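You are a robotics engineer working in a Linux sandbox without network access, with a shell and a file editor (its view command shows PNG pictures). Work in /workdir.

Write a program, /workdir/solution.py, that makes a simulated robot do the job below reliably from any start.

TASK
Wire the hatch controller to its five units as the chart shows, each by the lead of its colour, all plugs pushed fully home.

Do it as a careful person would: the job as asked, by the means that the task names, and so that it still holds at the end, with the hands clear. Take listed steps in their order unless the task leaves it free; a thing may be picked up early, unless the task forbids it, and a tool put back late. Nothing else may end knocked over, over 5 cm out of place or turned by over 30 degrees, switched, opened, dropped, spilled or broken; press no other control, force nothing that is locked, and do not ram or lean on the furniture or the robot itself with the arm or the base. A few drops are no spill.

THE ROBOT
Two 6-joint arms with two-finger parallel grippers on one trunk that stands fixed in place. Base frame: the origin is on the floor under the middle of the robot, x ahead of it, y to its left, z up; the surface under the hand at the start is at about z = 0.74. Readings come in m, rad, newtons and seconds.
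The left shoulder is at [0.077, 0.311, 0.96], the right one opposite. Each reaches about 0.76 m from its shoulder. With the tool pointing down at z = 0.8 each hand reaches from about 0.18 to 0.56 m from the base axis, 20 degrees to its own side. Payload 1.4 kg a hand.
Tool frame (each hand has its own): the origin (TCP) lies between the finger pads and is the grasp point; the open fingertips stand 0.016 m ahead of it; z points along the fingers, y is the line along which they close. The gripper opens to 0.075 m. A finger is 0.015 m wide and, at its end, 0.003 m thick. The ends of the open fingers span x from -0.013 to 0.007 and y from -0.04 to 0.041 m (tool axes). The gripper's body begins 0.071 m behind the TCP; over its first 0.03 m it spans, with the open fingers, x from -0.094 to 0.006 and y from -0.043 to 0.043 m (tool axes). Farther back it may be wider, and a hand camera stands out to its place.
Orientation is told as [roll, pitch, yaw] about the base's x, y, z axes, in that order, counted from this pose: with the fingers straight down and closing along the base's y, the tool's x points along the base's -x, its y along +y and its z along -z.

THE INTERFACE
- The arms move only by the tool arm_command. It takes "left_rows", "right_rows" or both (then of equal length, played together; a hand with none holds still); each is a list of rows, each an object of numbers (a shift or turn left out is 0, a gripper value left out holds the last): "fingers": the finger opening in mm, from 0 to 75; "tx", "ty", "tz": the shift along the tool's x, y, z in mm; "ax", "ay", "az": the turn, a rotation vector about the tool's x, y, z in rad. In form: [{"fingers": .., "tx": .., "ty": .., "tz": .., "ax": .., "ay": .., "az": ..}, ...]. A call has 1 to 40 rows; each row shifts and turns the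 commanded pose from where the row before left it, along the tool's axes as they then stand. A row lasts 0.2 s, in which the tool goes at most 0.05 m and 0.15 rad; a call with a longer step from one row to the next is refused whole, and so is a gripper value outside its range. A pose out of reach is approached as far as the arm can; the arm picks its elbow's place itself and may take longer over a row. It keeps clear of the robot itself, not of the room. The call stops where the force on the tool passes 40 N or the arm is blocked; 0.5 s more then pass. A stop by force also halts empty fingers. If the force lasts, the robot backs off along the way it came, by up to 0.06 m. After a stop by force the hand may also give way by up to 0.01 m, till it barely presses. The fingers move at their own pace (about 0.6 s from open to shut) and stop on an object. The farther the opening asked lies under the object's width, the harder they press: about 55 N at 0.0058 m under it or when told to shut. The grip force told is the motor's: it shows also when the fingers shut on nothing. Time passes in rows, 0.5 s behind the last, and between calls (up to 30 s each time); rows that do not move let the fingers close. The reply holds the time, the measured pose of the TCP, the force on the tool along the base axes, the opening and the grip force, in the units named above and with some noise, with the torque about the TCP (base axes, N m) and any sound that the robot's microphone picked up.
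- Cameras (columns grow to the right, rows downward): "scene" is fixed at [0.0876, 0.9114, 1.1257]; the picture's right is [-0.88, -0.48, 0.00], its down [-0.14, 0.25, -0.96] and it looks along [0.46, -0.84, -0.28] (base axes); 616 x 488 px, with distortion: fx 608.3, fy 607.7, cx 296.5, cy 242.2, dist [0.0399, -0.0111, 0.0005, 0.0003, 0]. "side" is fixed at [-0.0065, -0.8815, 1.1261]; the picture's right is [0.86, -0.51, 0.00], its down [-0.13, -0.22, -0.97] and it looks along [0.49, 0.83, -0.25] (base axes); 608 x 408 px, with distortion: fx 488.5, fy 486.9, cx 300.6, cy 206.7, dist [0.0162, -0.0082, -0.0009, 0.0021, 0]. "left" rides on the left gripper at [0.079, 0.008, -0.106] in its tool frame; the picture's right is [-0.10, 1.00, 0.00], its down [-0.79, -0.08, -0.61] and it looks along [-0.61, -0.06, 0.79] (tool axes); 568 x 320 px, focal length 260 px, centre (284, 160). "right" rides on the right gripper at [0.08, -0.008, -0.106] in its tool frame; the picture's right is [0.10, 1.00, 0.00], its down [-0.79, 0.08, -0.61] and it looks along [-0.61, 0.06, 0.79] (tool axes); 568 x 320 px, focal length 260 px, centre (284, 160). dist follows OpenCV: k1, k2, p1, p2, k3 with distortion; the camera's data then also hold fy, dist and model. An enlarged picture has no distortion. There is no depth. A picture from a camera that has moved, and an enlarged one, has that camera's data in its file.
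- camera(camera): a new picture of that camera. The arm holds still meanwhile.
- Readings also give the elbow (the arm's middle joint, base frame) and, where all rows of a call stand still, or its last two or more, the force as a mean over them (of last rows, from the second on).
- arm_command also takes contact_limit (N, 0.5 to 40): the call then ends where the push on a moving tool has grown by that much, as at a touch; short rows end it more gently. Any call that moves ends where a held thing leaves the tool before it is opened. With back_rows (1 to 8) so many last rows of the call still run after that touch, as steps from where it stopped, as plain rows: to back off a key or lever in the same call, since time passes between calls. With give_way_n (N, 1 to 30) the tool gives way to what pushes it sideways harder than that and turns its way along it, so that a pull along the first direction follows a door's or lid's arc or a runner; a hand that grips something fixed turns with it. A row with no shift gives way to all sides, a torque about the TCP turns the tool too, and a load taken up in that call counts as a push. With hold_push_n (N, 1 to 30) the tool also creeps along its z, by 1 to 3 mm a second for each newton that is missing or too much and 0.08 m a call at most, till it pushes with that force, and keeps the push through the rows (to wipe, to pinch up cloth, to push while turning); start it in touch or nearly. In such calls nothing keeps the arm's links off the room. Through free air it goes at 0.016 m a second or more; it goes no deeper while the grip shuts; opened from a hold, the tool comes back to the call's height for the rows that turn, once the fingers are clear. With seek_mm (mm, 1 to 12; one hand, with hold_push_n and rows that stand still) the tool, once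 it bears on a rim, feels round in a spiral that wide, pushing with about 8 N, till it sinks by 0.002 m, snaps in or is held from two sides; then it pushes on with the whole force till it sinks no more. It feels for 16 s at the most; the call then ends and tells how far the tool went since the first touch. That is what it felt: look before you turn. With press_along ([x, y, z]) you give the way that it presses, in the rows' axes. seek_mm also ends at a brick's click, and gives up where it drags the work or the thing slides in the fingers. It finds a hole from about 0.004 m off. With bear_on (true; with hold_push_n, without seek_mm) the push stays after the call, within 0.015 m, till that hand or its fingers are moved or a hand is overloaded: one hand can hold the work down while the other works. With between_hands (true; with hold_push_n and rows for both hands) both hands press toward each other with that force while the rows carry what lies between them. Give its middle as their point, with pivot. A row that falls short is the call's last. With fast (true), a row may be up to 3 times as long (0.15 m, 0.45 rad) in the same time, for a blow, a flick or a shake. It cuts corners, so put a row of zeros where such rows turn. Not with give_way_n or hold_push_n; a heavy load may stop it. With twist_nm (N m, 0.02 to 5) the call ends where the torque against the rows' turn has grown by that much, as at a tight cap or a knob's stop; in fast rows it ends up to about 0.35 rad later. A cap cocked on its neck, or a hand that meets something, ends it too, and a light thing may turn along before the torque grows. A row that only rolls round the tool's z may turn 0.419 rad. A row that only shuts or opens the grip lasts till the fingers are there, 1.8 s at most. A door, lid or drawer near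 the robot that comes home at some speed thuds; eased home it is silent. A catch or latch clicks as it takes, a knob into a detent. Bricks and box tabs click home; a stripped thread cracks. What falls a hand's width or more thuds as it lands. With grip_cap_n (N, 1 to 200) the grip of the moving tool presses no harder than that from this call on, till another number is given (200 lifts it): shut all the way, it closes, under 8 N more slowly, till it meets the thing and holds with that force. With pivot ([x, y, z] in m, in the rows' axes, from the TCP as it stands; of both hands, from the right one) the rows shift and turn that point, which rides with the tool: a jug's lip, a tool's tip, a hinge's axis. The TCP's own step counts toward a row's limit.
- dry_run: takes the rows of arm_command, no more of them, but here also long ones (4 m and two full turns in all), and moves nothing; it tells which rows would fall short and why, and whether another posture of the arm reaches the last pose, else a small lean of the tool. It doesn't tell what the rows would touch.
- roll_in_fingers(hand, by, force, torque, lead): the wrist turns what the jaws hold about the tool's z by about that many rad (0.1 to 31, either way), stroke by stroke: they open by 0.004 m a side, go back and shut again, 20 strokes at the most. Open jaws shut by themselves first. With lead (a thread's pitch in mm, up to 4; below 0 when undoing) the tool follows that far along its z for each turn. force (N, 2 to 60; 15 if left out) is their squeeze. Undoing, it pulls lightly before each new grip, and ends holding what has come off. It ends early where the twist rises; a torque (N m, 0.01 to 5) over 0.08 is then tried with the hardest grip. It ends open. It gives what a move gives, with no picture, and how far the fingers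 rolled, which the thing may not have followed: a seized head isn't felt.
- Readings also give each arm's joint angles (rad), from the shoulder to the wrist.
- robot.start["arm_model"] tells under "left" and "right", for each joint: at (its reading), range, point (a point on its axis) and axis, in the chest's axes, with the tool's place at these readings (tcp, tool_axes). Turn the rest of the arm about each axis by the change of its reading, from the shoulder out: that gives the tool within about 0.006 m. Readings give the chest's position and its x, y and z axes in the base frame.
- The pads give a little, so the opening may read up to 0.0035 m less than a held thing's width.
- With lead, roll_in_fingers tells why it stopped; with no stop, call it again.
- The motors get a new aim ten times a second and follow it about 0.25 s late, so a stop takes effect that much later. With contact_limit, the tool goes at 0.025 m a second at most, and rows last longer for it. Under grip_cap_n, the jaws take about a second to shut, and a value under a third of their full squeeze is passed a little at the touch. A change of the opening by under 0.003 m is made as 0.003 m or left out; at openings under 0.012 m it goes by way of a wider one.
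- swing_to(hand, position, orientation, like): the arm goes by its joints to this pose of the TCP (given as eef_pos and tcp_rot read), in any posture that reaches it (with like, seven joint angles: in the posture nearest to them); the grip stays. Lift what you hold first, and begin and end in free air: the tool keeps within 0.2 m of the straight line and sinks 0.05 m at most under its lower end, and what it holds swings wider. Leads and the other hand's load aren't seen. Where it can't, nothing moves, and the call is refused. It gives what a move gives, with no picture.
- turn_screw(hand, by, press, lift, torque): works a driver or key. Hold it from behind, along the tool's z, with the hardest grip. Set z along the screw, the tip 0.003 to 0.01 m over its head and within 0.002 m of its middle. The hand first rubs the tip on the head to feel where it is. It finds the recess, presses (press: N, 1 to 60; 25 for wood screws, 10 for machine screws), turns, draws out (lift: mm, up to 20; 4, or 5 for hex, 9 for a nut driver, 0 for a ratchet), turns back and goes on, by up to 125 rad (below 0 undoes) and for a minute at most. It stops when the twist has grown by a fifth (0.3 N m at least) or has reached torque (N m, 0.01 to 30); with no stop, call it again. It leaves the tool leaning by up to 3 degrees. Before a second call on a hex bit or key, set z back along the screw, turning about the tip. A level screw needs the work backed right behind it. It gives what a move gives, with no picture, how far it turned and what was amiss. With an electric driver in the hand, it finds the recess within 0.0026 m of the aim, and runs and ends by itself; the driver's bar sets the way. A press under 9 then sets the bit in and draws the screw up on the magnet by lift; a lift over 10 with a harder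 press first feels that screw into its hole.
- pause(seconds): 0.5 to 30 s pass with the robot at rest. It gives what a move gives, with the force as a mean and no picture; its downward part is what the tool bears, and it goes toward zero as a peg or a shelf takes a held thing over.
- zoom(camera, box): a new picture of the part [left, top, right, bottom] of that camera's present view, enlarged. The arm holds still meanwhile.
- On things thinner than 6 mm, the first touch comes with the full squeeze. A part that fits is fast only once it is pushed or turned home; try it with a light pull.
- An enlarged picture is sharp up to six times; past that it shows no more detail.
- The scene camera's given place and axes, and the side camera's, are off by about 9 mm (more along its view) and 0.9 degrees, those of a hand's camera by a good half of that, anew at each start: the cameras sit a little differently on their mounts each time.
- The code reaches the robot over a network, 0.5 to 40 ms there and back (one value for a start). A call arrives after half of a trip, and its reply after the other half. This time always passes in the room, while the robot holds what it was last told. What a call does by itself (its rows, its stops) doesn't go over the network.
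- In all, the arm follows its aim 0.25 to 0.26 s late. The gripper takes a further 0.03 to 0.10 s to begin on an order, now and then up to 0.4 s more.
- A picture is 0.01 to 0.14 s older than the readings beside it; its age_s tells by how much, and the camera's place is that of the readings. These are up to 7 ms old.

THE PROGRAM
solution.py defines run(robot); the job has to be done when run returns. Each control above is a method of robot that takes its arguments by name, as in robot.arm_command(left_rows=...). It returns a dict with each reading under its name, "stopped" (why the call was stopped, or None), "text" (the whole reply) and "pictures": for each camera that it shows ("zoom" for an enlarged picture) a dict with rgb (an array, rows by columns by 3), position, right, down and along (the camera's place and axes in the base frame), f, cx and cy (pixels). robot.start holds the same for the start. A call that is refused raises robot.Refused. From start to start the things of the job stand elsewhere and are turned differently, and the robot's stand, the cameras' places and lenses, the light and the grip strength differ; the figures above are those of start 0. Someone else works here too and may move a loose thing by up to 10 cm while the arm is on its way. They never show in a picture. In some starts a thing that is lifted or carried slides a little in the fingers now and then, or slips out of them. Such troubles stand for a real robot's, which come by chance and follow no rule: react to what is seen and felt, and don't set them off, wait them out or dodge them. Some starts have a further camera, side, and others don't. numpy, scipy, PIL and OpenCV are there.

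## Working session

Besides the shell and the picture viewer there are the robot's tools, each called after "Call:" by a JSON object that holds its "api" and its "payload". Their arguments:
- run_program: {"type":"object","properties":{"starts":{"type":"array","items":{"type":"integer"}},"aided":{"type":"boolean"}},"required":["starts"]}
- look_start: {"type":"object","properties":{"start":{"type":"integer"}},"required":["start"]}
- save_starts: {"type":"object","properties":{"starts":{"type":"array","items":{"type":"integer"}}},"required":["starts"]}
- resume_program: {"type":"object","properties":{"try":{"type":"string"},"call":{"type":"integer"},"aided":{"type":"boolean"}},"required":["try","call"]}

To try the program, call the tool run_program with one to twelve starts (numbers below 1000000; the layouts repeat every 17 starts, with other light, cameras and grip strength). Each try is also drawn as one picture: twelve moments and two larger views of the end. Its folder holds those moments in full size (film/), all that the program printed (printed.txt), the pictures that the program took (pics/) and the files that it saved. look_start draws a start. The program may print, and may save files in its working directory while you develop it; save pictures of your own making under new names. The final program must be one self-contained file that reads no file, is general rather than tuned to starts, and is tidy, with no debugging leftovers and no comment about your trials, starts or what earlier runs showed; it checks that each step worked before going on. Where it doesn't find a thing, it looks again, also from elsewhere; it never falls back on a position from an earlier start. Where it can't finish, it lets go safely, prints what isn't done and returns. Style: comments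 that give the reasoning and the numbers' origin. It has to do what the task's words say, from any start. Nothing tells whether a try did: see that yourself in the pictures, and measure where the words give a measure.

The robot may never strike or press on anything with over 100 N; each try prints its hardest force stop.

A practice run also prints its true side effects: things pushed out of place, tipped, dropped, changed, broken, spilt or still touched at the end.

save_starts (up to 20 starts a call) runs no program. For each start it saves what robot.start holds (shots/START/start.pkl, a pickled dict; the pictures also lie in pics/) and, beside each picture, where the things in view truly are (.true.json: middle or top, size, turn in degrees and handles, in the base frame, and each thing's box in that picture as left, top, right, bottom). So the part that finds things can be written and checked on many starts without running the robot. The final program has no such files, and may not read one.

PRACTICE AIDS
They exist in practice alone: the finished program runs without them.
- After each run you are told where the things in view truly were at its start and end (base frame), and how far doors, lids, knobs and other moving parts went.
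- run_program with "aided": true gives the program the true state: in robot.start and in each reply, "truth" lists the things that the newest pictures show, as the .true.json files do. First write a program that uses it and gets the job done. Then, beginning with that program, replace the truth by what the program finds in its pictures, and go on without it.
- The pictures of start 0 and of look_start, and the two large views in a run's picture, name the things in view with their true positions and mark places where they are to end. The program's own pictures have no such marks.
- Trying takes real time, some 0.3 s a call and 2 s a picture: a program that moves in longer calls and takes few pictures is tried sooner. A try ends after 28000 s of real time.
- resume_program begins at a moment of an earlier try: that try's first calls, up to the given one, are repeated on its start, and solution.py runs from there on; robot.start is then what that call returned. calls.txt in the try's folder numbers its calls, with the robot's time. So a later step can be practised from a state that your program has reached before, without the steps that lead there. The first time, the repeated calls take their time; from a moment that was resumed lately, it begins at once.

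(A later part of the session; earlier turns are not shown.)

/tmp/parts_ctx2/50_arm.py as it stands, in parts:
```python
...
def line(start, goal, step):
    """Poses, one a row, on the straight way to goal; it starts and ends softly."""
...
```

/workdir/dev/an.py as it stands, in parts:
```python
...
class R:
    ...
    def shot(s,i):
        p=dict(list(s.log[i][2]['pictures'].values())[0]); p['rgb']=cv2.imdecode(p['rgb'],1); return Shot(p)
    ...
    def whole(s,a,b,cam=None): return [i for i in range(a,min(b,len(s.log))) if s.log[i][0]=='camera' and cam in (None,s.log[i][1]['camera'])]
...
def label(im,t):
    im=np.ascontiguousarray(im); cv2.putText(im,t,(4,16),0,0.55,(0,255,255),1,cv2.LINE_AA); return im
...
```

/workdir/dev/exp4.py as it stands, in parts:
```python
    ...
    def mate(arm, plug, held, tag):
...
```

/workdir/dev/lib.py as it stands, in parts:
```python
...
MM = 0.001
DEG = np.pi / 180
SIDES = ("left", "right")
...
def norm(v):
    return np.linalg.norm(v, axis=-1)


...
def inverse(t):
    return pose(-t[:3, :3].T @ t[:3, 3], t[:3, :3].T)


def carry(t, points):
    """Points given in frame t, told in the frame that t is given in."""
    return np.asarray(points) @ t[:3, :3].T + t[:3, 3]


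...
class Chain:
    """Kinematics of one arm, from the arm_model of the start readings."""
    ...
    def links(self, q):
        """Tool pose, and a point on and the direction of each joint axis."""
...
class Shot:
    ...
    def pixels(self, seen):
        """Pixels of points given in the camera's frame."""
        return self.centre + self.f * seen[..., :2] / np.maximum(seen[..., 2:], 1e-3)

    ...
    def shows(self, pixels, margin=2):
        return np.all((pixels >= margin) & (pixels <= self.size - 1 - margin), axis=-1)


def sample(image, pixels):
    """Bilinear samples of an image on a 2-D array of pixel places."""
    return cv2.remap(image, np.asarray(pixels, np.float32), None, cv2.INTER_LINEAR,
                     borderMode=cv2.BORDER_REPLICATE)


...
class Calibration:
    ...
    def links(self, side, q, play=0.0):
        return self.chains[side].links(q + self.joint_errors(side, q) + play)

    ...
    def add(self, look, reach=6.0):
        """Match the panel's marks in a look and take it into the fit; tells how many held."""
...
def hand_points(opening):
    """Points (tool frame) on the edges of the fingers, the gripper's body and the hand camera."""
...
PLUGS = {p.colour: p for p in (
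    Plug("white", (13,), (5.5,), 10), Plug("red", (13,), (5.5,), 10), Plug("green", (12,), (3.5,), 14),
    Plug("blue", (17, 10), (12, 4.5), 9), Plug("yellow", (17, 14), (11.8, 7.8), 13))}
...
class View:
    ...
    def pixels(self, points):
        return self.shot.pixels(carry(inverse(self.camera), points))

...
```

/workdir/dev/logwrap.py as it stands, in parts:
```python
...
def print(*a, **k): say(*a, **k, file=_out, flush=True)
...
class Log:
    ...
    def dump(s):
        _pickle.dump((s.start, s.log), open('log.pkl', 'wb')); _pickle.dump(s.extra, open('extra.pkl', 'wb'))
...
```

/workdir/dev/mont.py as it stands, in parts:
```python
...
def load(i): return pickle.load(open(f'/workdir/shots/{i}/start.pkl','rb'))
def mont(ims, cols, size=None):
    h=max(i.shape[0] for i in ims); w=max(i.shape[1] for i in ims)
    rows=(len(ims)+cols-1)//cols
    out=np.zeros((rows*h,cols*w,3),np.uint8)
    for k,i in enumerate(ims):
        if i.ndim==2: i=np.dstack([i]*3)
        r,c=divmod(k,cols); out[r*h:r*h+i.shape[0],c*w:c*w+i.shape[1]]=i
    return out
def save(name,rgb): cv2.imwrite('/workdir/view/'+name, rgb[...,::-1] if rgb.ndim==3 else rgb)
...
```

```bash
cd /workdir && for s in 0 8; do echo == $s; grep -E "MATE|TAKE|!|NOTE|real|dry|Error" runs/012_start$s/out.txt | sed -e 's/^ *\([0-9]*\) *[0-9]* /\1 /; s/MATE //; s/  */ /g; s/ tilt None//' | cut -c1-150; done
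```

```text
== 0
80 TAKE blue (d102 u-32 8°) fwd t10 b23 r0.5 True 
92 blue up A (d103 u-36 7°) h153 pitch 0 roll 0 | rel [ -18 -71 -144] at d100 u34 z5 head 3 tilt 90 
94 blue up A (d99 u-34 8°) h309 pitch 9 roll -10 | rel [ -21 -76 -293] at d98 u41 z13 head -121 tilt 71 
96 blue up A (d99 u-31 12°) h439 pitch 23 roll -24 | rel [ -31 -83 -419] at d100 u53 z17 head 163 tilt 47 
98 blue up A (d101 u-35 25°) h568 pitch 37 roll -37 | rel [ -47 -38 -482] at d119 u14 z81 head 150 tilt 17 
124 TAKE yellow (d-133 u-437 176°) back t28 b14 r0.5 True 
134 yellow up A (d-130 u-436 175°) h145 pitch -4 roll -1 | rel [ -23 77 -134] at d-131 u-359 z7 head 174 tilt 90 
136 yellow up A (d-136 u-438 174°) h300 pitch -19 roll -6 | rel [ -20 86 -283] at d-132 u-351 z14 head -46 tilt 69 
138 yellow up A (d-139 u-439 170°) h414 pitch -36 roll -11 | rel [ -77 -203 -360] at d-243 u-626 z50 head 89 tilt 27 
140 yellow up A (d-140 u-440 159°) h547 pitch -55 roll -16 | rel [ -95 141 -372] at d-167 u-276 z171 head 12 tilt 13 
143 yellow hang A (d81 u-61 55°) h526 pitch 18 roll -69 | rel [ -84 6 -458] at d128 u-7 z64 head -120 tilt 11 
146 yellow LAND psi40 aim d150 u-20 A (d128 u70 40°) h14 pitch 0 roll -1 | rel [32 60 -4] at d130 u-6 z7 head 61 tilt 90 
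 ! too high
 ! too high
151 yellow hang A (d136 u-170 72°) h513 pitch -4 roll -49 | rel [ -76 -28 -446] at d130 u-102 z63 head -84 tilt 19 
154 yellow LAND psi75 aim d170 u-100 A (d123 u73 74°) h14 pitch 0 roll 0 | rel [128 124 0] at d201 u-98 z11 head -88 tilt 88 
159 yellow hang A (d138 u-273 82°) h519 pitch 11 roll -62 | rel [ -96 -29 -458] at d122 u-186 z58 head -86 tilt 17 
 ! too high
 ! too high
162 yellow back A (d-132 u-439 175°) h7 pitch 0 roll 0 | rel [-62 237 2] at d-153 u-197 z7 head -129 tilt 90 
186 TAKE red (d-149 u354 -149°) back t35 b14 r0.5 True 
196 red up A (d-145 u360 -149°) h144 pitch -3 roll 2 | rel [ 1 -54 -133] at d-105 u320 z7 head -150 tilt 90 
198 red up A (d-148 u359 -148°) h294 pitch -15 roll 10 | rel [ 4 -54 -282] at d-105 u321 z9 head 26 tilt 79 
200 red up A (d-150 u359 -144°) h412 pitch -27 roll 18 | rel [ -75 76 -387] at d-245 u388 z22 head -42 tilt 23 
202 red up A (d-152 u361 -131°) h532 pitch -44 roll 28 | rel [ -39 76 -398] at d-228 u392 z131 head -48 tilt 3 
 ! too high
 ! too high
 ! too high
205 red hang A (d147 u188 -72°) h517 pitch -4 roll 55 | rel [ 0 212 -390] at d-60 u144 z123 head 13 tilt 26 
 ! too high
 ! too high
 ! too high
207 red back A (d-149 u361 -149°) h10 pitch 0 roll 1 | rel [-110 -57 0] at d-205 u263 z7 head 134 tilt 90 
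223 TAKE green (d130 u216 24°) fwd t10 b14 r0.5 True 
235 green up A (d135 u205 15°) h157 pitch 0 roll 0 | rel [ -22 -66 -147] at d126 u271 z6 head 15 tilt 90 
237 green up A (d133 u204 15°) h307 pitch 4 roll 0 | rel [ -23 -69 -292] at d125 u273 z10 head -143 tilt 71 
239 green up A (d130 u202 15°) h437 pitch 30 roll 1 | rel [ -25 -76 -414] at d125 u279 z18 head 170 tilt 48 
241 green up A (d128 u203 14°) h567 pitch 55 roll 1 | rel [ -84 74 -491] at d219 u148 z72 head 177 tilt 26 
244 green hang A (d59 u35 -15°) h522 pitch 41 roll 28 | rel [ -73 -41 -482] at d131 u56 z35 head -169 tilt 11 
247 green LAND psi0 aim d149 u39 A (d131 u-43 0°) h11 pitch 0 roll 0 | rel [-40 -56 0] at d159 u12 z8 head 169 tilt 97 
252 green hang A (d61 u119 -11°) h525 pitch 43 roll 20 | rel [ -74 30 -488] at d117 u74 z33 head -176 tilt 21 
255 green LAND psi0 aim d150 u119 A (d130 u-44 0°) h12 pitch 0 roll 0 | rel [ -34 -143 -2] at d155 u98 z6 head -32 tilt 90 
260 green hang A (d79 u220 -5°) h515 pitch 42 roll 9 | rel [ -58 -30 -485] at d131 u244 z25 head 179 tilt 12 
263 green LAND psi0 aim d170 u219 A (d129 u-42 0°) h9 pitch 0 roll 0 | rel [ -41 -211 0] at d163 u168 z6 head -50 tilt 90 
268 green hang A (d97 u165 -45°) h522 pitch 24 roll 40 | rel [ -66 -19 -471] at d148 u139 z47 head 165 tilt 14 
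271 green LAND psi35 aim d169 u119 A (d127 u-50 -35°) h9 pitch 0 roll 0 | rel [ 38 -124 1] at d160 u80 z6 head -65 tilt 90 
276 green hang A (d95 u267 -47°) h515 pitch 33 roll 30 | rel [ -94 9 -479] at d143 u199 z32 head 154 tilt 20 
279 green LAND psi35 aim d170 u219 A (d127 u-51 -35°) h12 pitch 0 roll 1 | rel [ 117 -218 -2] at d153 u202 z6 head -61 tilt 90 
284 green hang A (d12 u120 -13°) h526 pitch 48 roll 19 | rel [ -67 -48 -490] at d81 u150 z32 head -176 tilt 11 
287 green LAND psi0 aim d99 u119 A (d130 u-43 0°) h12 pitch 0 roll 0 | rel [ 24 -123 1] at d96 u81 z10 head 169 tilt 71 
291 green back A (d131 u203 15°) h10 pitch 0 roll 0 | rel [-146 -36 1] at d251 u271 z7 head -92 tilt 92 
dry 940
real 1012 cpu 49
== 8
80 TAKE blue (d113 u-4 -4°) fwd t10 b5 r0.5 True 
92 blue up A (d114 u-9 -5°) h154 pitch -1 roll 0 | rel [ -11 -46 -145] at d114 u37 z5 head -3 tilt 90 
94 blue up A (d111 u-7 -4°) h304 pitch 7 roll -6 | rel [ -12 -51 -287] at d112 u44 z13 head -129 tilt 71 
96 blue up A (d107 u-4 0°) h433 pitch 26 roll -20 | rel [ -24 -61 -413] at d116 u57 z16 head 159 tilt 51 
98 blue up A (d103 u-1 9°) h552 pitch 39 roll -29 | rel [ -60 42 -480] at d160 u-32 z68 head 135 tilt 18 
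116 TAKE yellow (d7 u-442 142°) back t10 b5 r0.5 True 
128 yellow up A (d10 u-441 142°) h152 pitch 0 roll 1 | rel [ 8 57 -140] at d61 u-407 z7 head 145 tilt 90 
130 yellow up A (d7 u-442 141°) h303 pitch -6 roll -12 | rel [ 0 81 -291] at d67 u-384 z8 head -85 tilt 90 
132 yellow up A (d5 u-444 137°) h428 pitch -15 roll -30 | rel [ -78 -47 -402] at d-74 u-439 z22 head 6 tilt 43 
134 yellow up A (d4 u-445 129°) h548 pitch -23 roll -49 | rel [ -11 -53 -430] at d-35 u-482 z113 head 39 tilt 3 
137 yellow hang A (d90 u-36 44°) h513 pitch 10 roll -47 | rel [ -46 -34 -463] at d87 u10 z46 head -76 tilt 5 
140 yellow LAND psi40 aim d150 u4 A (d129 u96 40°) h14 pitch 0 roll 0 | rel [42 76 -3] at d140 u2 z7 head 93 tilt 90 
 ! too high
 ! too high
145 yellow hang A (d147 u-140 71°) h513 pitch -6 roll -49 | rel [ -41 -21 -445] at d134 u-107 z64 head -20 tilt 8 
148 yellow LAND psi75 aim d170 u-75 A (d122 u99 74°) h11 pitch 0 roll 0 | rel [151 39 3] at d124 u-70 z11 head 54 tilt 95 
153 yellow hang A (d145 u-243 80°) h516 pitch 10 roll -53 | rel [ -33 -21 -458] at d126 u-221 z53 head -23 tilt 7 
156 yellow LAND psi75 aim d169 u-175 A (d119 u101 75°) h11 pitch 0 roll 0 | rel [176 116 0] at d191 u-110 z7 head -34 tilt 90 
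 ! too high
 ! too high
160 yellow back A (d9 u-445 142°) h7 pitch 0 roll 0 | rel [-110 -93 4] at d-122 u-466 z8 head -179 tilt 94 
176 TAKE red (d-191 u425 -165°) back t28 b9 r0.5 True 
186 red up A (d-189 u424 -164°) h149 pitch 0 roll 0 | rel [ -37 -79 -139] at d-187 u341 z6 head -162 tilt 90 
188 red up A (d-190 u424 -164°) h296 pitch -12 roll 5 | rel [ -36 -84 -280] at d-185 u337 z12 head 40 tilt 63 
190 red up A (d-195 u426 -159°) h425 pitch -31 roll 14 | rel [-138 126 -387] at d-360 u495 z33 head -73 tilt 18 
192 red up A (d-198 u426 -147°) h536 pitch -50 roll 21 | rel [-182 24 -379] at d-354 u346 z153 head -46 tilt 5 
195 red hang A (d84 u102 -46°) h518 pitch 11 roll 53 | rel [ -71 28 -454] at d106 u42 z60 head 120 tilt 17 
198 red LAND psi40 aim d150 u64 A (d128 u-28 -39°) h12 pitch 0 roll 1 | rel [ 7 -115 -1] at d181 u76 z7 head 92 tilt 90 
 ! too high
 ! too high
203 red hang A (d143 u208 -70°) h515 pitch -8 roll 49 | rel [ -83 7 -437] at d161 u140 z73 head 79 tilt 14 
206 red LAND psi75 aim d170 u144 A (d119 u-32 -74°) h16 pitch 0 roll 1 | rel [126 -79 -5] at d153 u125 z7 head 96 tilt 86 
 ! too high
 ! too high
211 red back A (d-192 u424 -164°) h10 pitch 0 roll 0 | rel [-40 -20 8] at d-210 u396 z14 head -162 tilt 90 
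227 TAKE green (d123 u220 -4°) fwd t10 b14 r0.5 True 
239 green up A (d125 u209 -5°) h155 pitch 0 roll 0 | rel [ -2 -46 -146] at d116 u256 z6 head -3 tilt 90 
241 green up A (d125 u208 -5°) h307 pitch 4 roll 2 | rel [ -1 -50 -293] at d115 u259 z10 head -157 tilt 71 
243 green up A (d121 u207 -9°) h437 pitch 26 roll 15 | rel [ -3 -54 -414] at d119 u262 z19 head 153 tilt 45 
245 green up A (d116 u204 -17°) h558 pitch 40 roll 23 | rel [-110 77 -480] at d193 u104 z73 head 175 tilt 26 
248 green hang A (d60 u55 -12°) h524 pitch 35 roll 29 | rel [ -81 -9 -482] at d130 u51 z39 head -167 tilt 12 
251 green LAND psi0 aim d149 u64 A (d134 u-14 0°) h12 pitch 0 roll 0 | rel [-41 -29 -3] at d160 u16 z6 head -6 tilt 90 
256 green hang A (d58 u137 -8°) h516 pitch 36 roll 21 | rel [ -73 41 -485] at d116 u89 z28 head -174 tilt 19 
259 green LAND psi0 aim d150 u144 A (d130 u-17 0°) h14 pitch 0 roll 0 | rel [ -38 -127 -4] at d150 u111 z6 head -36 tilt 90 
264 green hang A (d77 u235 -6°) h521 pitch 41 roll 12 | rel [ -46 5 -492] at d113 u227 z26 head -176 tilt 14 
267 green LAND psi0 aim d169 u244 A (d132 u-13 0°) h10 pitch 0 roll 0 | rel [ -55 -209 -1] at d164 u197 z6 head -46 tilt 90 
272 green hang A (d92 u185 -41°) h514 pitch 19 roll 38 | rel [ -72 -7 -469] at d142 u153 z41 head 165 tilt 12 
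275 green LAND psi35 aim d170 u144 A (d129 u-24 -34°) h11 pitch 0 roll 0 | rel [ 25 -116 -2] at d159 u95 z6 head -63 tilt 90 
280 green hang A (d94 u286 -44°) h522 pitch 30 roll 30 | rel [ -98 34 -480] at d135 u203 z38 head 155 tilt 20 
283 green LAND psi35 aim d169 u244 A (d129 u-24 -34°) h13 pitch 0 roll 0 | rel [ 102 -212 -3] at d146 u216 z6 head -63 tilt 90 
288 green hang A (d10 u138 -11°) h527 pitch 43 roll 20 | rel [ -65 -22 -489] at d68 u151 z34 head -173 tilt 10 
291 green LAND psi0 aim d100 u144 A (d131 u-14 0°) h12 pitch 0 roll 0 | rel [ 13 -102 -2] at d100 u87 z6 head -24 tilt 90 
295 green back A (d127 u209 -4°) h11 pitch 1 roll 0 | rel [-78 23 0] at d190 u182 z7 head -17 tilt 85 
dry 853
real 1108 cpu 44
```

```bash
cd /workdir && for s in 3 10; do echo == $s; grep -E "LAND|NOTE|!!" runs/012_start$s/out.txt | sed -e 's/^ *\([0-9]*\) *[0-9]* /\1 /; s/MATE //; s/  */ /g; s/ tilt None//; s/LAND //; s/pitch.*rel \[[^]]*\]//' | grep -v green | cut -c1-150; done
dev/py <<'EOF'
import re
ims=[]
for st in (0,8,3,10):
    r=R(12,st)
    for l in open(r.dir+'/out.txt'):
        if 'LAND' in l and 'green' not in l:
            i=int(l.split()[0])
            j=max(k for k in range(i-3,i) if r.log[k][0]=='camera' and r.log[k][1]['camera']=='scene')
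            im=(r.shot(j).rgb*1.4).clip(0,255).astype(np.uint8)
            ims.append(label(cv2.resize(im[170:420,270:600],None,fx=1,fy=1),f'{st}:{i}'))
print(len(ims))
save('a.png',mont(ims[:16],4))
EOF
```

```text
== 3
105 NOTE ['heard: thud, thud'] 
144 psi40 aim d150 u-78 unseen 
152 yellow psi75 aim d170 u-158 A (d120 u19 75°) h10  at d147 u-117 z7 head -62 tilt 90 
160 yellow psi75 aim d170 u-258 A (d120 u16 75°) h12  at d165 u-246 z10 head -96 tilt 84 
202 red psi40 aim d150 u-18 A (d128 u-110 -40°) h10  at d30 u-31 z12 head 172 tilt 63 
210 red psi75 aim d170 u61 A (d119 u-114 -75°) h11  at d69 u75 z7 head -80 tilt 90 
218 red psi75 aim d170 u161 A (d121 u-113 -75°) h9  at d134 u67 z7 head -90 tilt 90 
== 10
146 yellow psi40 aim d150 u26 A (d128 u118 40°) h12  at d131 u67 z8 head 126 tilt 93 
154 yellow psi40 aim d150 u-53 A (d128 u120 40°) h12  at d161 u-41 z7 head -79 tilt 90 
162 yellow psi75 aim d169 u-53 A (d121 u122 74°) h9  at d162 u-22 z7 head -75 tilt 90 
216 red psi40 aim d150 u86 A (d131 u-2 -40°) h13  at d264 u-9 z-334 head -70 tilt 5 
224 red psi75 aim d169 u166 A (d121 u-10 -74°) h17  at d64 u-127 z7 head -179 tilt 90 
232 red psi75 aim d169 u266 A (d121 u-10 -75°) h15  at d225 u301 z7 head 45 tilt 91 
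19
```

View /workdir/view/a.png

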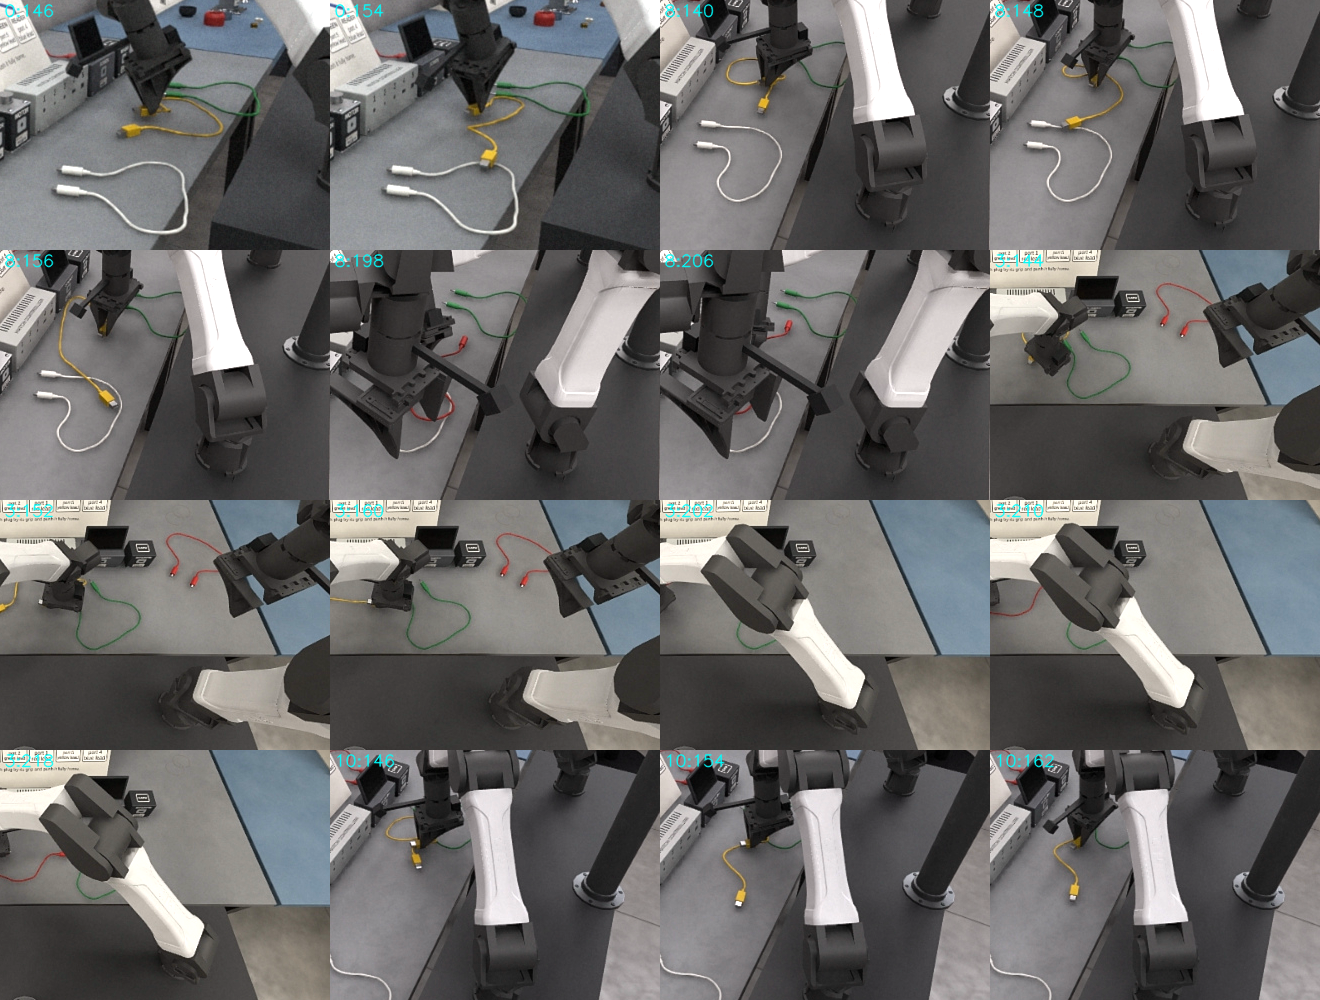

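```bash
cd /workdir
dev/py <<'EOF'
import re,collections
D=[]
for st in (0,3,8,10):
    D+= [(st,)+d for d in pickle.load(open(f'/workdir/runs/012_start{st}/dry.pkl','rb'))]
c=collections.Counter(re.sub(r'-?[\d.]+','N',d[3])[:260] for d in D)
for k,v in c.most_common(8): print(v,repr(k))
r=R(12,0); ch=r.ch['left']; print(ch.low,ch.high,ch.points.round(3))
for d in D:
    if 'body' in d[3]: print(d[3]); break
EOF
```

```text
2449 'every row is in reach'
140 "left hand would fall short: row N, N (row N: the arm would meet the robot's body; short by N m and N rad; no clear posture reaches the last pose from here; it does with the tool turned by [N, N, N] rad about the base axes)"
139 "right hand would fall short: row N, N (row N: the arm would meet the robot's body; short by N m and N rad; no clear posture reaches the last pose from here; it does with the tool turned by [N, N, N] rad about the base axes)"
123 "left hand would fall short: row N, N, N (row N: the arm would meet the robot's body; short by N m and N rad; no clear posture reaches the last pose from here)"
114 "right hand would fall short: row N, N, N (row N: the arm would meet the robot's body; short by N m and N rad; no clear posture reaches the last pose from here; it does with the tool turned by [N, N, N] rad about the base axes)"
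96 "left hand would fall short: row N, N, N (row N: the arm would meet the robot's body; short by N m and N rad; no clear posture reaches the last pose from here; it does with the tool turned by [N, N, N] rad about the base axes)"
87 "right hand would fall short: row N, N, N (row N: the arm would meet the robot's body; short by N m and N rad; no clear posture reaches the last pose from here)"
76 "right hand would fall short: row N, N, N, N (row N: the arm would meet the robot's body; short by N m and N rad; no clear posture reaches the last pose from here)"
[-2.58 -1.54  0.03 -1.54  0.03 -2.06] [3.02 2.06 3.05 1.54 3.11 2.06] [[0.06 0.3  0.92]
 [0.08 0.31 0.96]
 [0.1  0.32 1.22]
 [0.3  0.46 1.26]
 [0.34 0.48 1.19]
 [0.31 0.46 1.15]]
right hand would fall short: row 13, 14 (row 13: the arm would meet the robot's body; short by 0.024 m and 0.07 rad; no clear posture reaches the last pose from here; it does with the tool turned by [0.017, 0.244, -0.105] rad about the base axes)
```

```bash
cd /workdir && dev/py <<'EOF'
import re,collections
good=[];bad=[];why=collections.Counter()
for st in (0,3,8,10):
    start=pickle.load(open(f'/workdir/shots/{st}/start.pkl','rb')); ch=Chain(start,'left'); chs={s:Chain(start,s) for s in SIDES}
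    for side,path,text in pickle.load(open(f'/workdir/runs/012_start{st}/dry.pkl','rb')):
        m=re.search(r'row (\d+): ([^;]*);',text)
        def feat(q):
            T,P,A=chs[side].links(q); o=np.array([1,1 if side=='left' else -1,1])
            return dict(cam=carry(T,(0.08,0.008*o[1],-0.106))*o,P=P*o,tcp=T[:3,3]*o,q=q,T=T,o=o)
        if m:
            why[m.group(2)]+=1
            k=int(m.group(1))-1
            if 'body' in m.group(2) and k>0: bad.append(feat(path[k])); good.append(feat(path[k-1]))
        else: good.append(feat(path[-1]))
print(why,len(good),len(bad))
pickle.dump((good,bad),open('/workdir/dev/body.pkl','wb'))
def plot(key,sel,ax=(1,0)):
    im=np.full((330,640,3),255,np.uint8)
    for S,c in ((good,(0,170,0)),(bad,(255,0,0))):
        for f in S:
            if sel(f):
                p=key(f); cv2.circle(im,(int((p[1]+0.2)*750),int(330-p[0]*750)),1,c,-1)
    for x in (0.1,0.2,0.3): cv2.line(im,(0,int(330-x*750)),(640,int(330-x*750)),(150,150,150),1)
    for y in np.arange(-0.1,0.65,0.1): cv2.line(im,(int((y+0.2)*750),0),(int((y+0.2)*750),330),(150,150,150) if abs(y)>0.01 else (0,0,0),1)
    return im
ims=[plot(lambda f:f['cam'],lambda f:a<=f['cam'][2]<b) for a,b in ((0,0.83),(0.83,0.9),(0.9,1.02),(1.02,2))]
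far=lambda f:f['cam'][0]>0.2
ims+=[plot(lambda f:f['P'][3],far),plot(lambda f:carry(f['T'],(-0.045,0,-0.1))*f['o'],far)]
save('a.png',mont(ims,2))
EOF
```

```text
Counter({"the arm would meet the robot's body": 1126}) 3575 1126
```

View /workdir/view/a.png

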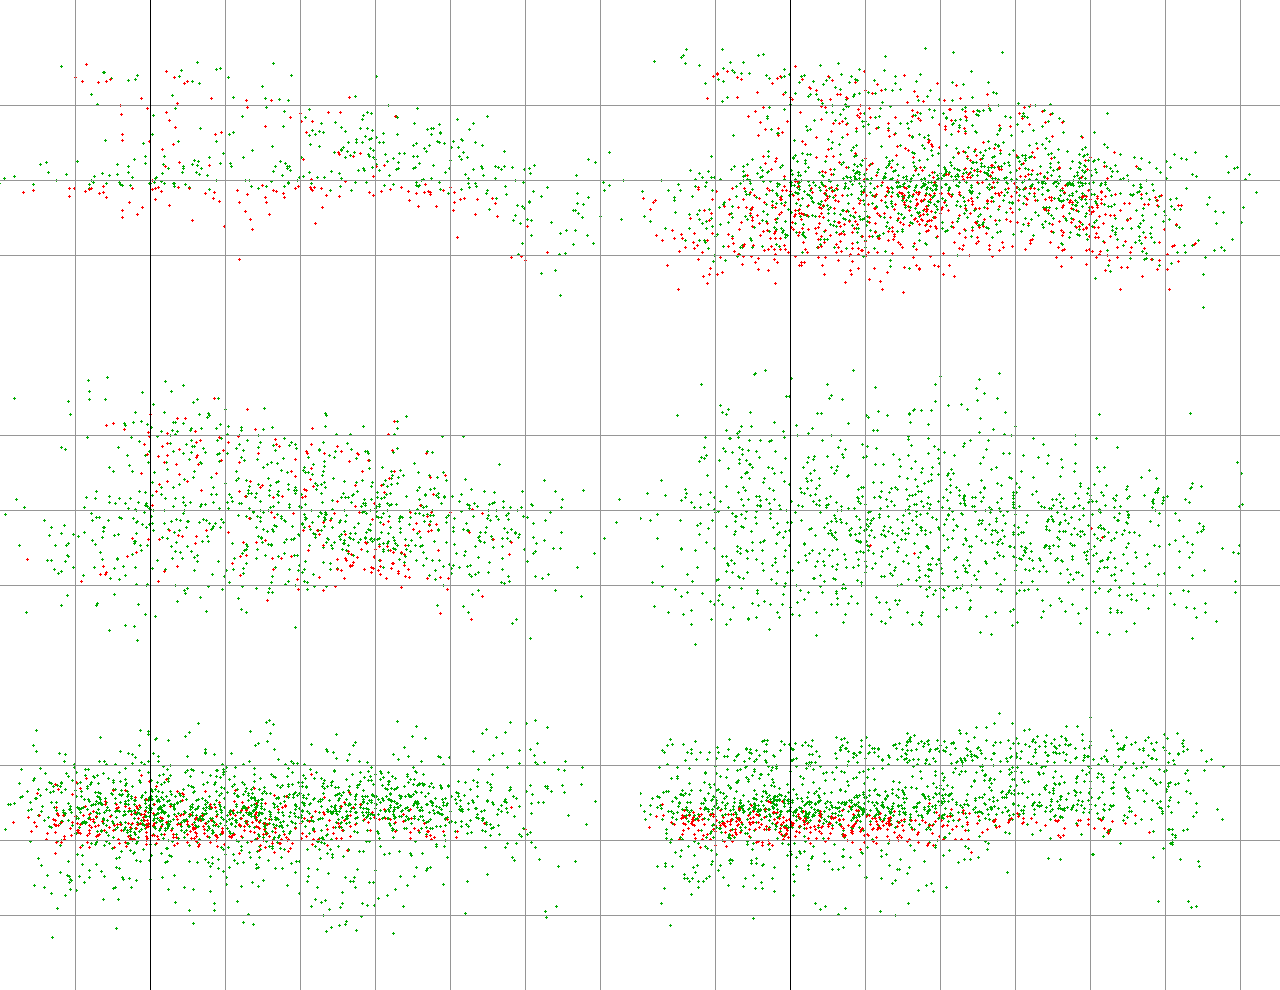

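```bash
cd /workdir && dev/py <<'EOF'
good,bad=pickle.load(open('/workdir/dev/body.pkl','rb'))
HP=hand_points(0.075)
def pts(S): return np.array([carry(f['T'],HP)*f['o'] for f in S]).astype(np.float32)
G,B=pts(good),pts(bad)
def seg(p,a,b):
    t=np.clip(np.sum((p-a)*(b-a),-1)/np.sum((b-a)**2,-1),0,1); return norm(p-a-t[:,None]*(b-a))
def own(S):
    c=np.array([f['cam'] for f in S]); P=np.array([f['P'] for f in S])
    return seg(c,P[:,1],P[:,2]), seg(c,P[:,0]-(0,0,0.3),P[:,0])
og,ob=own(good),own(bad)
def pen(X,x0,y0,z0): return np.minimum(np.minimum(x0-X[...,0],y0-np.abs(X[...,1])),z0-X[...,2]).max(1)
res=[]
sg,sb=og[0]>0.11,ob[0]>0.11
for x0 in np.arange(0.16,0.21,0.005):
  for y0 in (0.44,0.46,0.48):
    for z0 in np.arange(0.78,0.86,0.01):
        fp=(pen(G[sg],x0,y0,z0)>0).sum(); fn=(pen(B[sb],x0,y0,z0)<=0).sum(); res.append((fp+fn,fp,fn,round(x0,3),y0,round(z0,2)))
print(sorted(res)[:5], sg.sum(), sb.sum())
_,_,_,x0,y0,z0=sorted(res)[0]
rest=pen(B,x0,y0,z0)<=-0.008
print(rest.sum(), np.percentile(ob[0][rest],[5,25,50,75,90,100]), np.percentile(og[0],[0,0.5,1,2,5]))
for f,a,b in list(zip(np.array(bad)[rest],ob[0][rest],ob[1][rest]))[::12]:
    if a>0.09: print(f['cam'].round(3),f['tcp'].round(3),f['q'],round(a,3),round(b,3))
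EOF
```

```text
[(np.int64(302), np.int64(130), np.int64(172), np.float64(0.165), 0.44, np.float64(0.84)), (np.int64(316), np.int64(150), np.int64(166), np.float64(0.165), 0.46, np.float64(0.84)), (np.int64(346), np.int64(60), np.int64(286), np.float64(0.16), 0.44, np.float64(0.84)), (np.int64(349), np.int64(185), np.int64(164), np.float64(0.165), 0.48, np.float64(0.84)), (np.int64(355), np.int64(259), np.int64(96), np.float64(0.17), 0.44, np.float64(0.84))] 3406 1048
87 [0.05 0.07 0.11 0.24 0.34 0.39] [0.05 0.08 0.08 0.09 0.11]
[0.05 0.43 0.94] [0.17 0.38 0.9 ] [-1.07 -0.68  2.61  1.11  0.97 -1.4 ] 0.114 0.131
[0.17 0.37 1.02] [0.17 0.31 0.9 ] [ 0.47 -0.48  2.55  1.15  1.74 -0.95] 0.133 0.166
[0.16 0.42 1.11] [0.19 0.35 0.99] [ 0.15 -1.06  2.42  1.33  1.73 -1.68] 0.206 0.243
[0.08 0.16 0.94] [0.17 0.24 0.9 ] [ 0.93 -0.52  2.54  1.26  2.15  1.78] 0.128 0.146
[0.35 0.01 0.86] [ 0.26 -0.04  0.78] [ 1.04  0.71  1.67  0.82  1.3  -1.54] 0.369 0.413
[0.1  0.38 0.88] [0.17 0.46 0.8 ] [-0.98 -0.18  2.76  0.22  1.56 -0.03] 0.106 0.084
```

```bash
cd /workdir && dev/py <<'EOF'
good,bad=pickle.load(open('/workdir/dev/body.pkl','rb'))
def feats(S,HP):
    X=np.array([carry(f['T'],HP)*f['o'] for f in S]).astype(np.float32); P=np.array([f['P'] for f in S])
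    a,b=P[:,None,1],P[:,None,2]
    t=np.clip(np.sum((X-a)*(b-a),-1)/np.sum((b-a)**2,-1),0,1)
    up=norm(X-a-t[...,None]*(b-a)).min(1)
    base=np.hypot(norm((X-P[:,None,0])[...,:2]),np.maximum(X[...,2]-0.96,0)).min(1)
    return X,np.minimum(up,base),np.array([f['q'] for f in S])
def pen(X,x0,y0,z0): return np.minimum(np.minimum(x0-X[...,0],y0-np.abs(X[...,1])),z0-X[...,2]).max(1)
for op in (0.075,0.03):
  HP=hand_points(op)
  G,gu,gq=feats(good,HP); B,bu,bq=feats(bad,HP)
  res=[]
  for x0 in (0.17,0.175,0.18,0.185,0.19):
    for y0 in (0.45,0.47):
      for z0 in (0.84,0.85,0.86):
        pg,pb=pen(G,x0,y0,z0)>0,pen(B,x0,y0,z0)>0
        for d in (0.06,0.07,0.08,0.09):
            fp=(pg|(gu<d)).sum(); fn=(~(pb|(bu<d))).sum(); res.append((int(fp+30*fn),int(fp),int(fn),x0,y0,z0,d))
  print(op,sorted(res)[:5])
_,_,_,x0,y0,z0,d=sorted(res)[0]
for f,u in zip(np.array(bad)[~((pen(B,x0,y0,z0)>0)|(bu<d))][:10],bu[~((pen(B,x0,y0,z0)>0)|(bu<d))]): print(f['cam'].round(3),f['tcp'].round(3),f['q'],round(u,3))
EOF
```

```text
0.075 [(998, 818, 6, 0.17, 0.45, 0.86, 0.06), (1027, 847, 6, 0.17, 0.47, 0.86, 0.06), (1049, 869, 6, 0.17, 0.45, 0.86, 0.07), (1078, 898, 6, 0.17, 0.47, 0.86, 0.07), (1082, 1022, 2, 0.175, 0.45, 0.86, 0.06)]
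0.03 [(1174, 1144, 1, 0.19, 0.47, 0.86, 0.07), (1209, 1119, 3, 0.19, 0.45, 0.86, 0.07), (1219, 1189, 1, 0.19, 0.47, 0.86, 0.08), (1252, 1102, 5, 0.19, 0.47, 0.86, 0.06), (1254, 1164, 3, 0.19, 0.45, 0.86, 0.08)]
[0.28 0.02 0.94] [ 0.26 -0.04  0.82] [ 1.2   0.72  1.51  0.93  1.73 -0.85] 0.233
```

```bash
cd /workdir && cat > dev/t_edge.py <<'EOF'
# rectified top views of the table from the two parked hand cameras (first overlook of run 012), to see the table's edge
from an import *
ims=[]
for st in (0,3,8,10):
    r=R(12,st); tops=[]
    ks=[k for k,e in enumerate(r.extra) if e['kind']=='recognise']
    done=set(); acc=np.zeros((330,640,3),np.uint8)
    for k in ks:
        e=r.extra[k]; side=r.log[e['call']][1]['camera']
        if side in done: continue
        done.add(side); i=r.whole(0,e['call'],side)[-1]; sh=r.shot(i)
        y,x=np.meshgrid(np.linspace(0.8,-0.8,640),np.linspace(0.875,0.05,330)); P=np.stack([x,y,x*0+e['table']],-1)
        px=sh.pixels(carry(inverse(e['camera']),P)); im=(sample(sh.rgb,px)*1.3).clip(0,255).astype(np.uint8)
        m=sh.shows(px)&((y>0)==(side=='left')); acc[m]=im[m]
    for x in (0.15,0.2): cv2.line(acc,(0,int((0.875-x)*400)),(640,int((0.875-x)*400)),(255,0,255),1)
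    for y in (-0.6,0.6): cv2.line(acc,(int((0.8-y)*400),0),(int((0.8-y)*400),330),(255,0,255),1)
    ims.append(label(acc,str(st)))
save('a.png',mont(ims,2))
EOF
dev/py < dev/t_edge.py; grep -h panel runs/012*/out.txt
```

```text
  68    43    panel [506.33  14.86 774.43] 1.78 chart 24.00 dict_keys(['left', 'right']) 
  68    45    panel [444.69  58.86 773.62] 1.16 chart 3.00 dict_keys(['left', 'right']) 
  72    45    panel [465.05 -48.49 771.49] -0.08 chart 3.00 dict_keys(['left', 'right']) 
  68    47    panel [452.71  30.49 774.39] -2.44 chart -51.00 dict_keys(['left', 'right']) 
```

View /workdir/view/a.png

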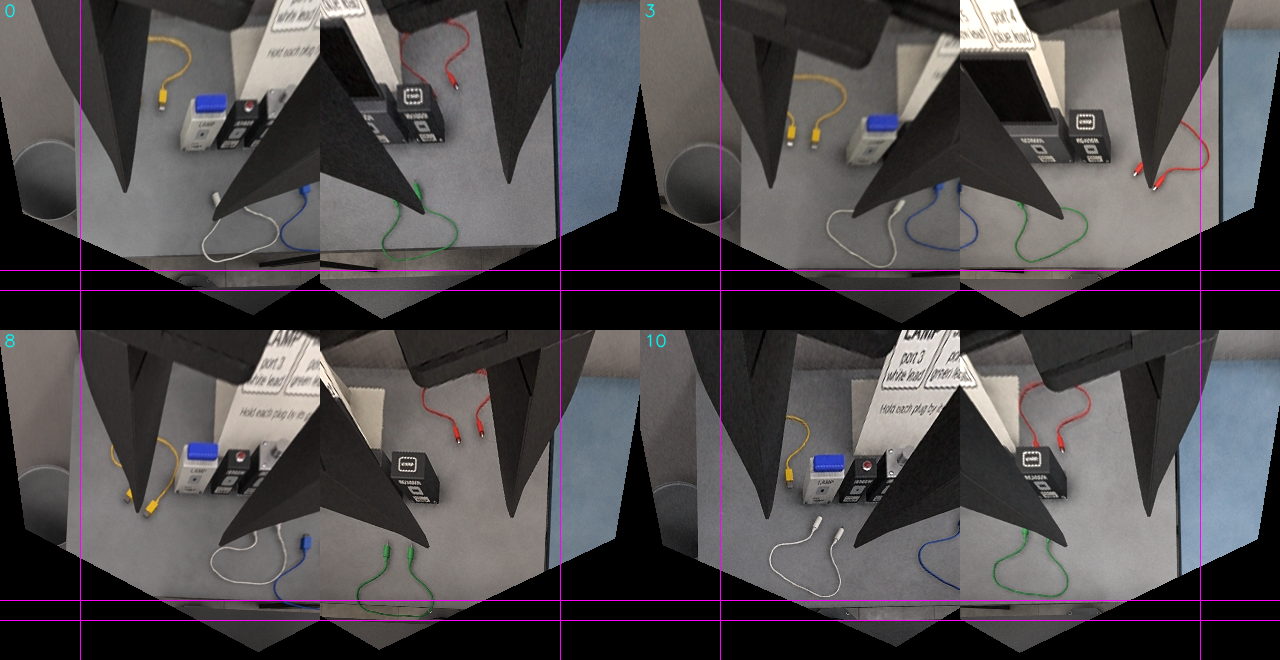

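```bash
cd /workdir
dev/py <<'EOF'
ims=[]
for st in (2,11,1,15):
    s=pickle.load(open(f'/workdir/shots/{st}/start.pkl','rb'))
    p=s['pictures']['right']; ims.append(label((p['rgb'][::-1,::-1]*1.3).clip(0,255).astype(np.uint8)[120:,:420],str(st)))
    p=s['pictures']['scene']; c=np.array([0.27,-0.2,0.72])-p['position']; v=np.array([c@p['right'],c@p['down']])/(c@p['along'])*p['f']+(p['cx'],p['cy'])
    im=cv2.getRectSubPix((p['rgb']*1.4).clip(0,255).astype(np.uint8),(420,200),tuple(map(float,v))); ims.append(im)
save('a.png',mont(ims[:6],2))
EOF
```

```text
(no output)
```

View /workdir/view/a.png

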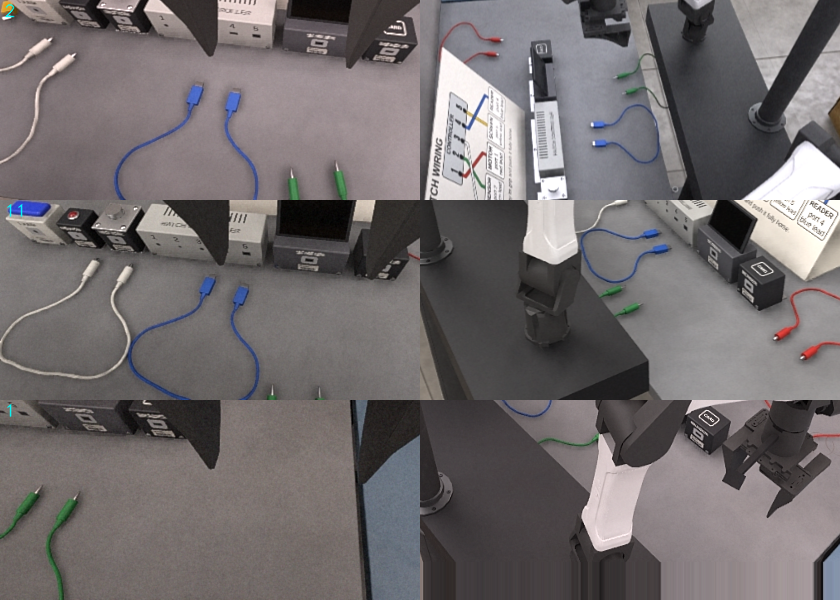

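```bash
cd /workdir
dev/py <<'EOF'
r=R(11,7)
z=[i for i in range(60) if r.log[i][0]=='zoom' and r.log[i][1]['camera']=='left' and r.shot(i).f>1200]
print(z)
save('a.png',mont([label(cv2.resize(r.shot(i).rgb,None,fx=0.4,fy=0.4),str(i)) for i in z[:16]],4))
import collections
Z=collections.defaultdict(list)
for st in (0,3,7,10):
    r=R(11,st)
    for e in r.extra:
        if e['kind']=='close':
            p=PLUGS[e['plug']]; Z[e['plug']].append(((carry(e['place'],p.middle)[2]-e['table']-p.height/2)/MM, np.arcsin(e['place'][2,0])/DEG,np.arcsin(e['place'][2,1])/DEG))
for c,v in Z.items(): print(c,len(v),np.percentile(v,[5,25,50,75,95],axis=0).T.round(1).tolist())
EOF
```

```text
[4, 5, 7, 8, 11, 14, 15, 18, 19, 21, 22, 25]
blue 28 [[-0.4, -0.0, 0.4, 0.7, 1.6], [-0.6, -0.4, -0.3, 0.0, 0.4], [-0.9, -0.5, -0.1, 0.1, 0.4]]
white 36 [[-9.7, -8.2, 0.5, 1.0, 1.5], [-0.8, -0.4, -0.1, 2.4, 3.7], [-1.4, -1.0, -0.6, 0.0, 0.7]]
green 23 [[-3.8, -0.5, 0.0, 0.5, 0.8], [-1.4, -0.4, 0.2, 1.0, 1.4], [-0.2, 0.0, 0.2, 0.3, 1.1]]
yellow 22 [[-5.0, -3.2, 0.7, 1.7, 2.3], [-2.3, -0.7, 0.3, 0.5, 1.0], [-1.1, -0.2, 0.2, 0.3, 0.6]]
red 46 [[-5.7, -1.5, 1.0, 1.5, 2.1], [-5.4, -0.3, -0.0, 0.1, 0.4], [-0.6, -0.0, 0.2, 0.4, 1.1]]
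```

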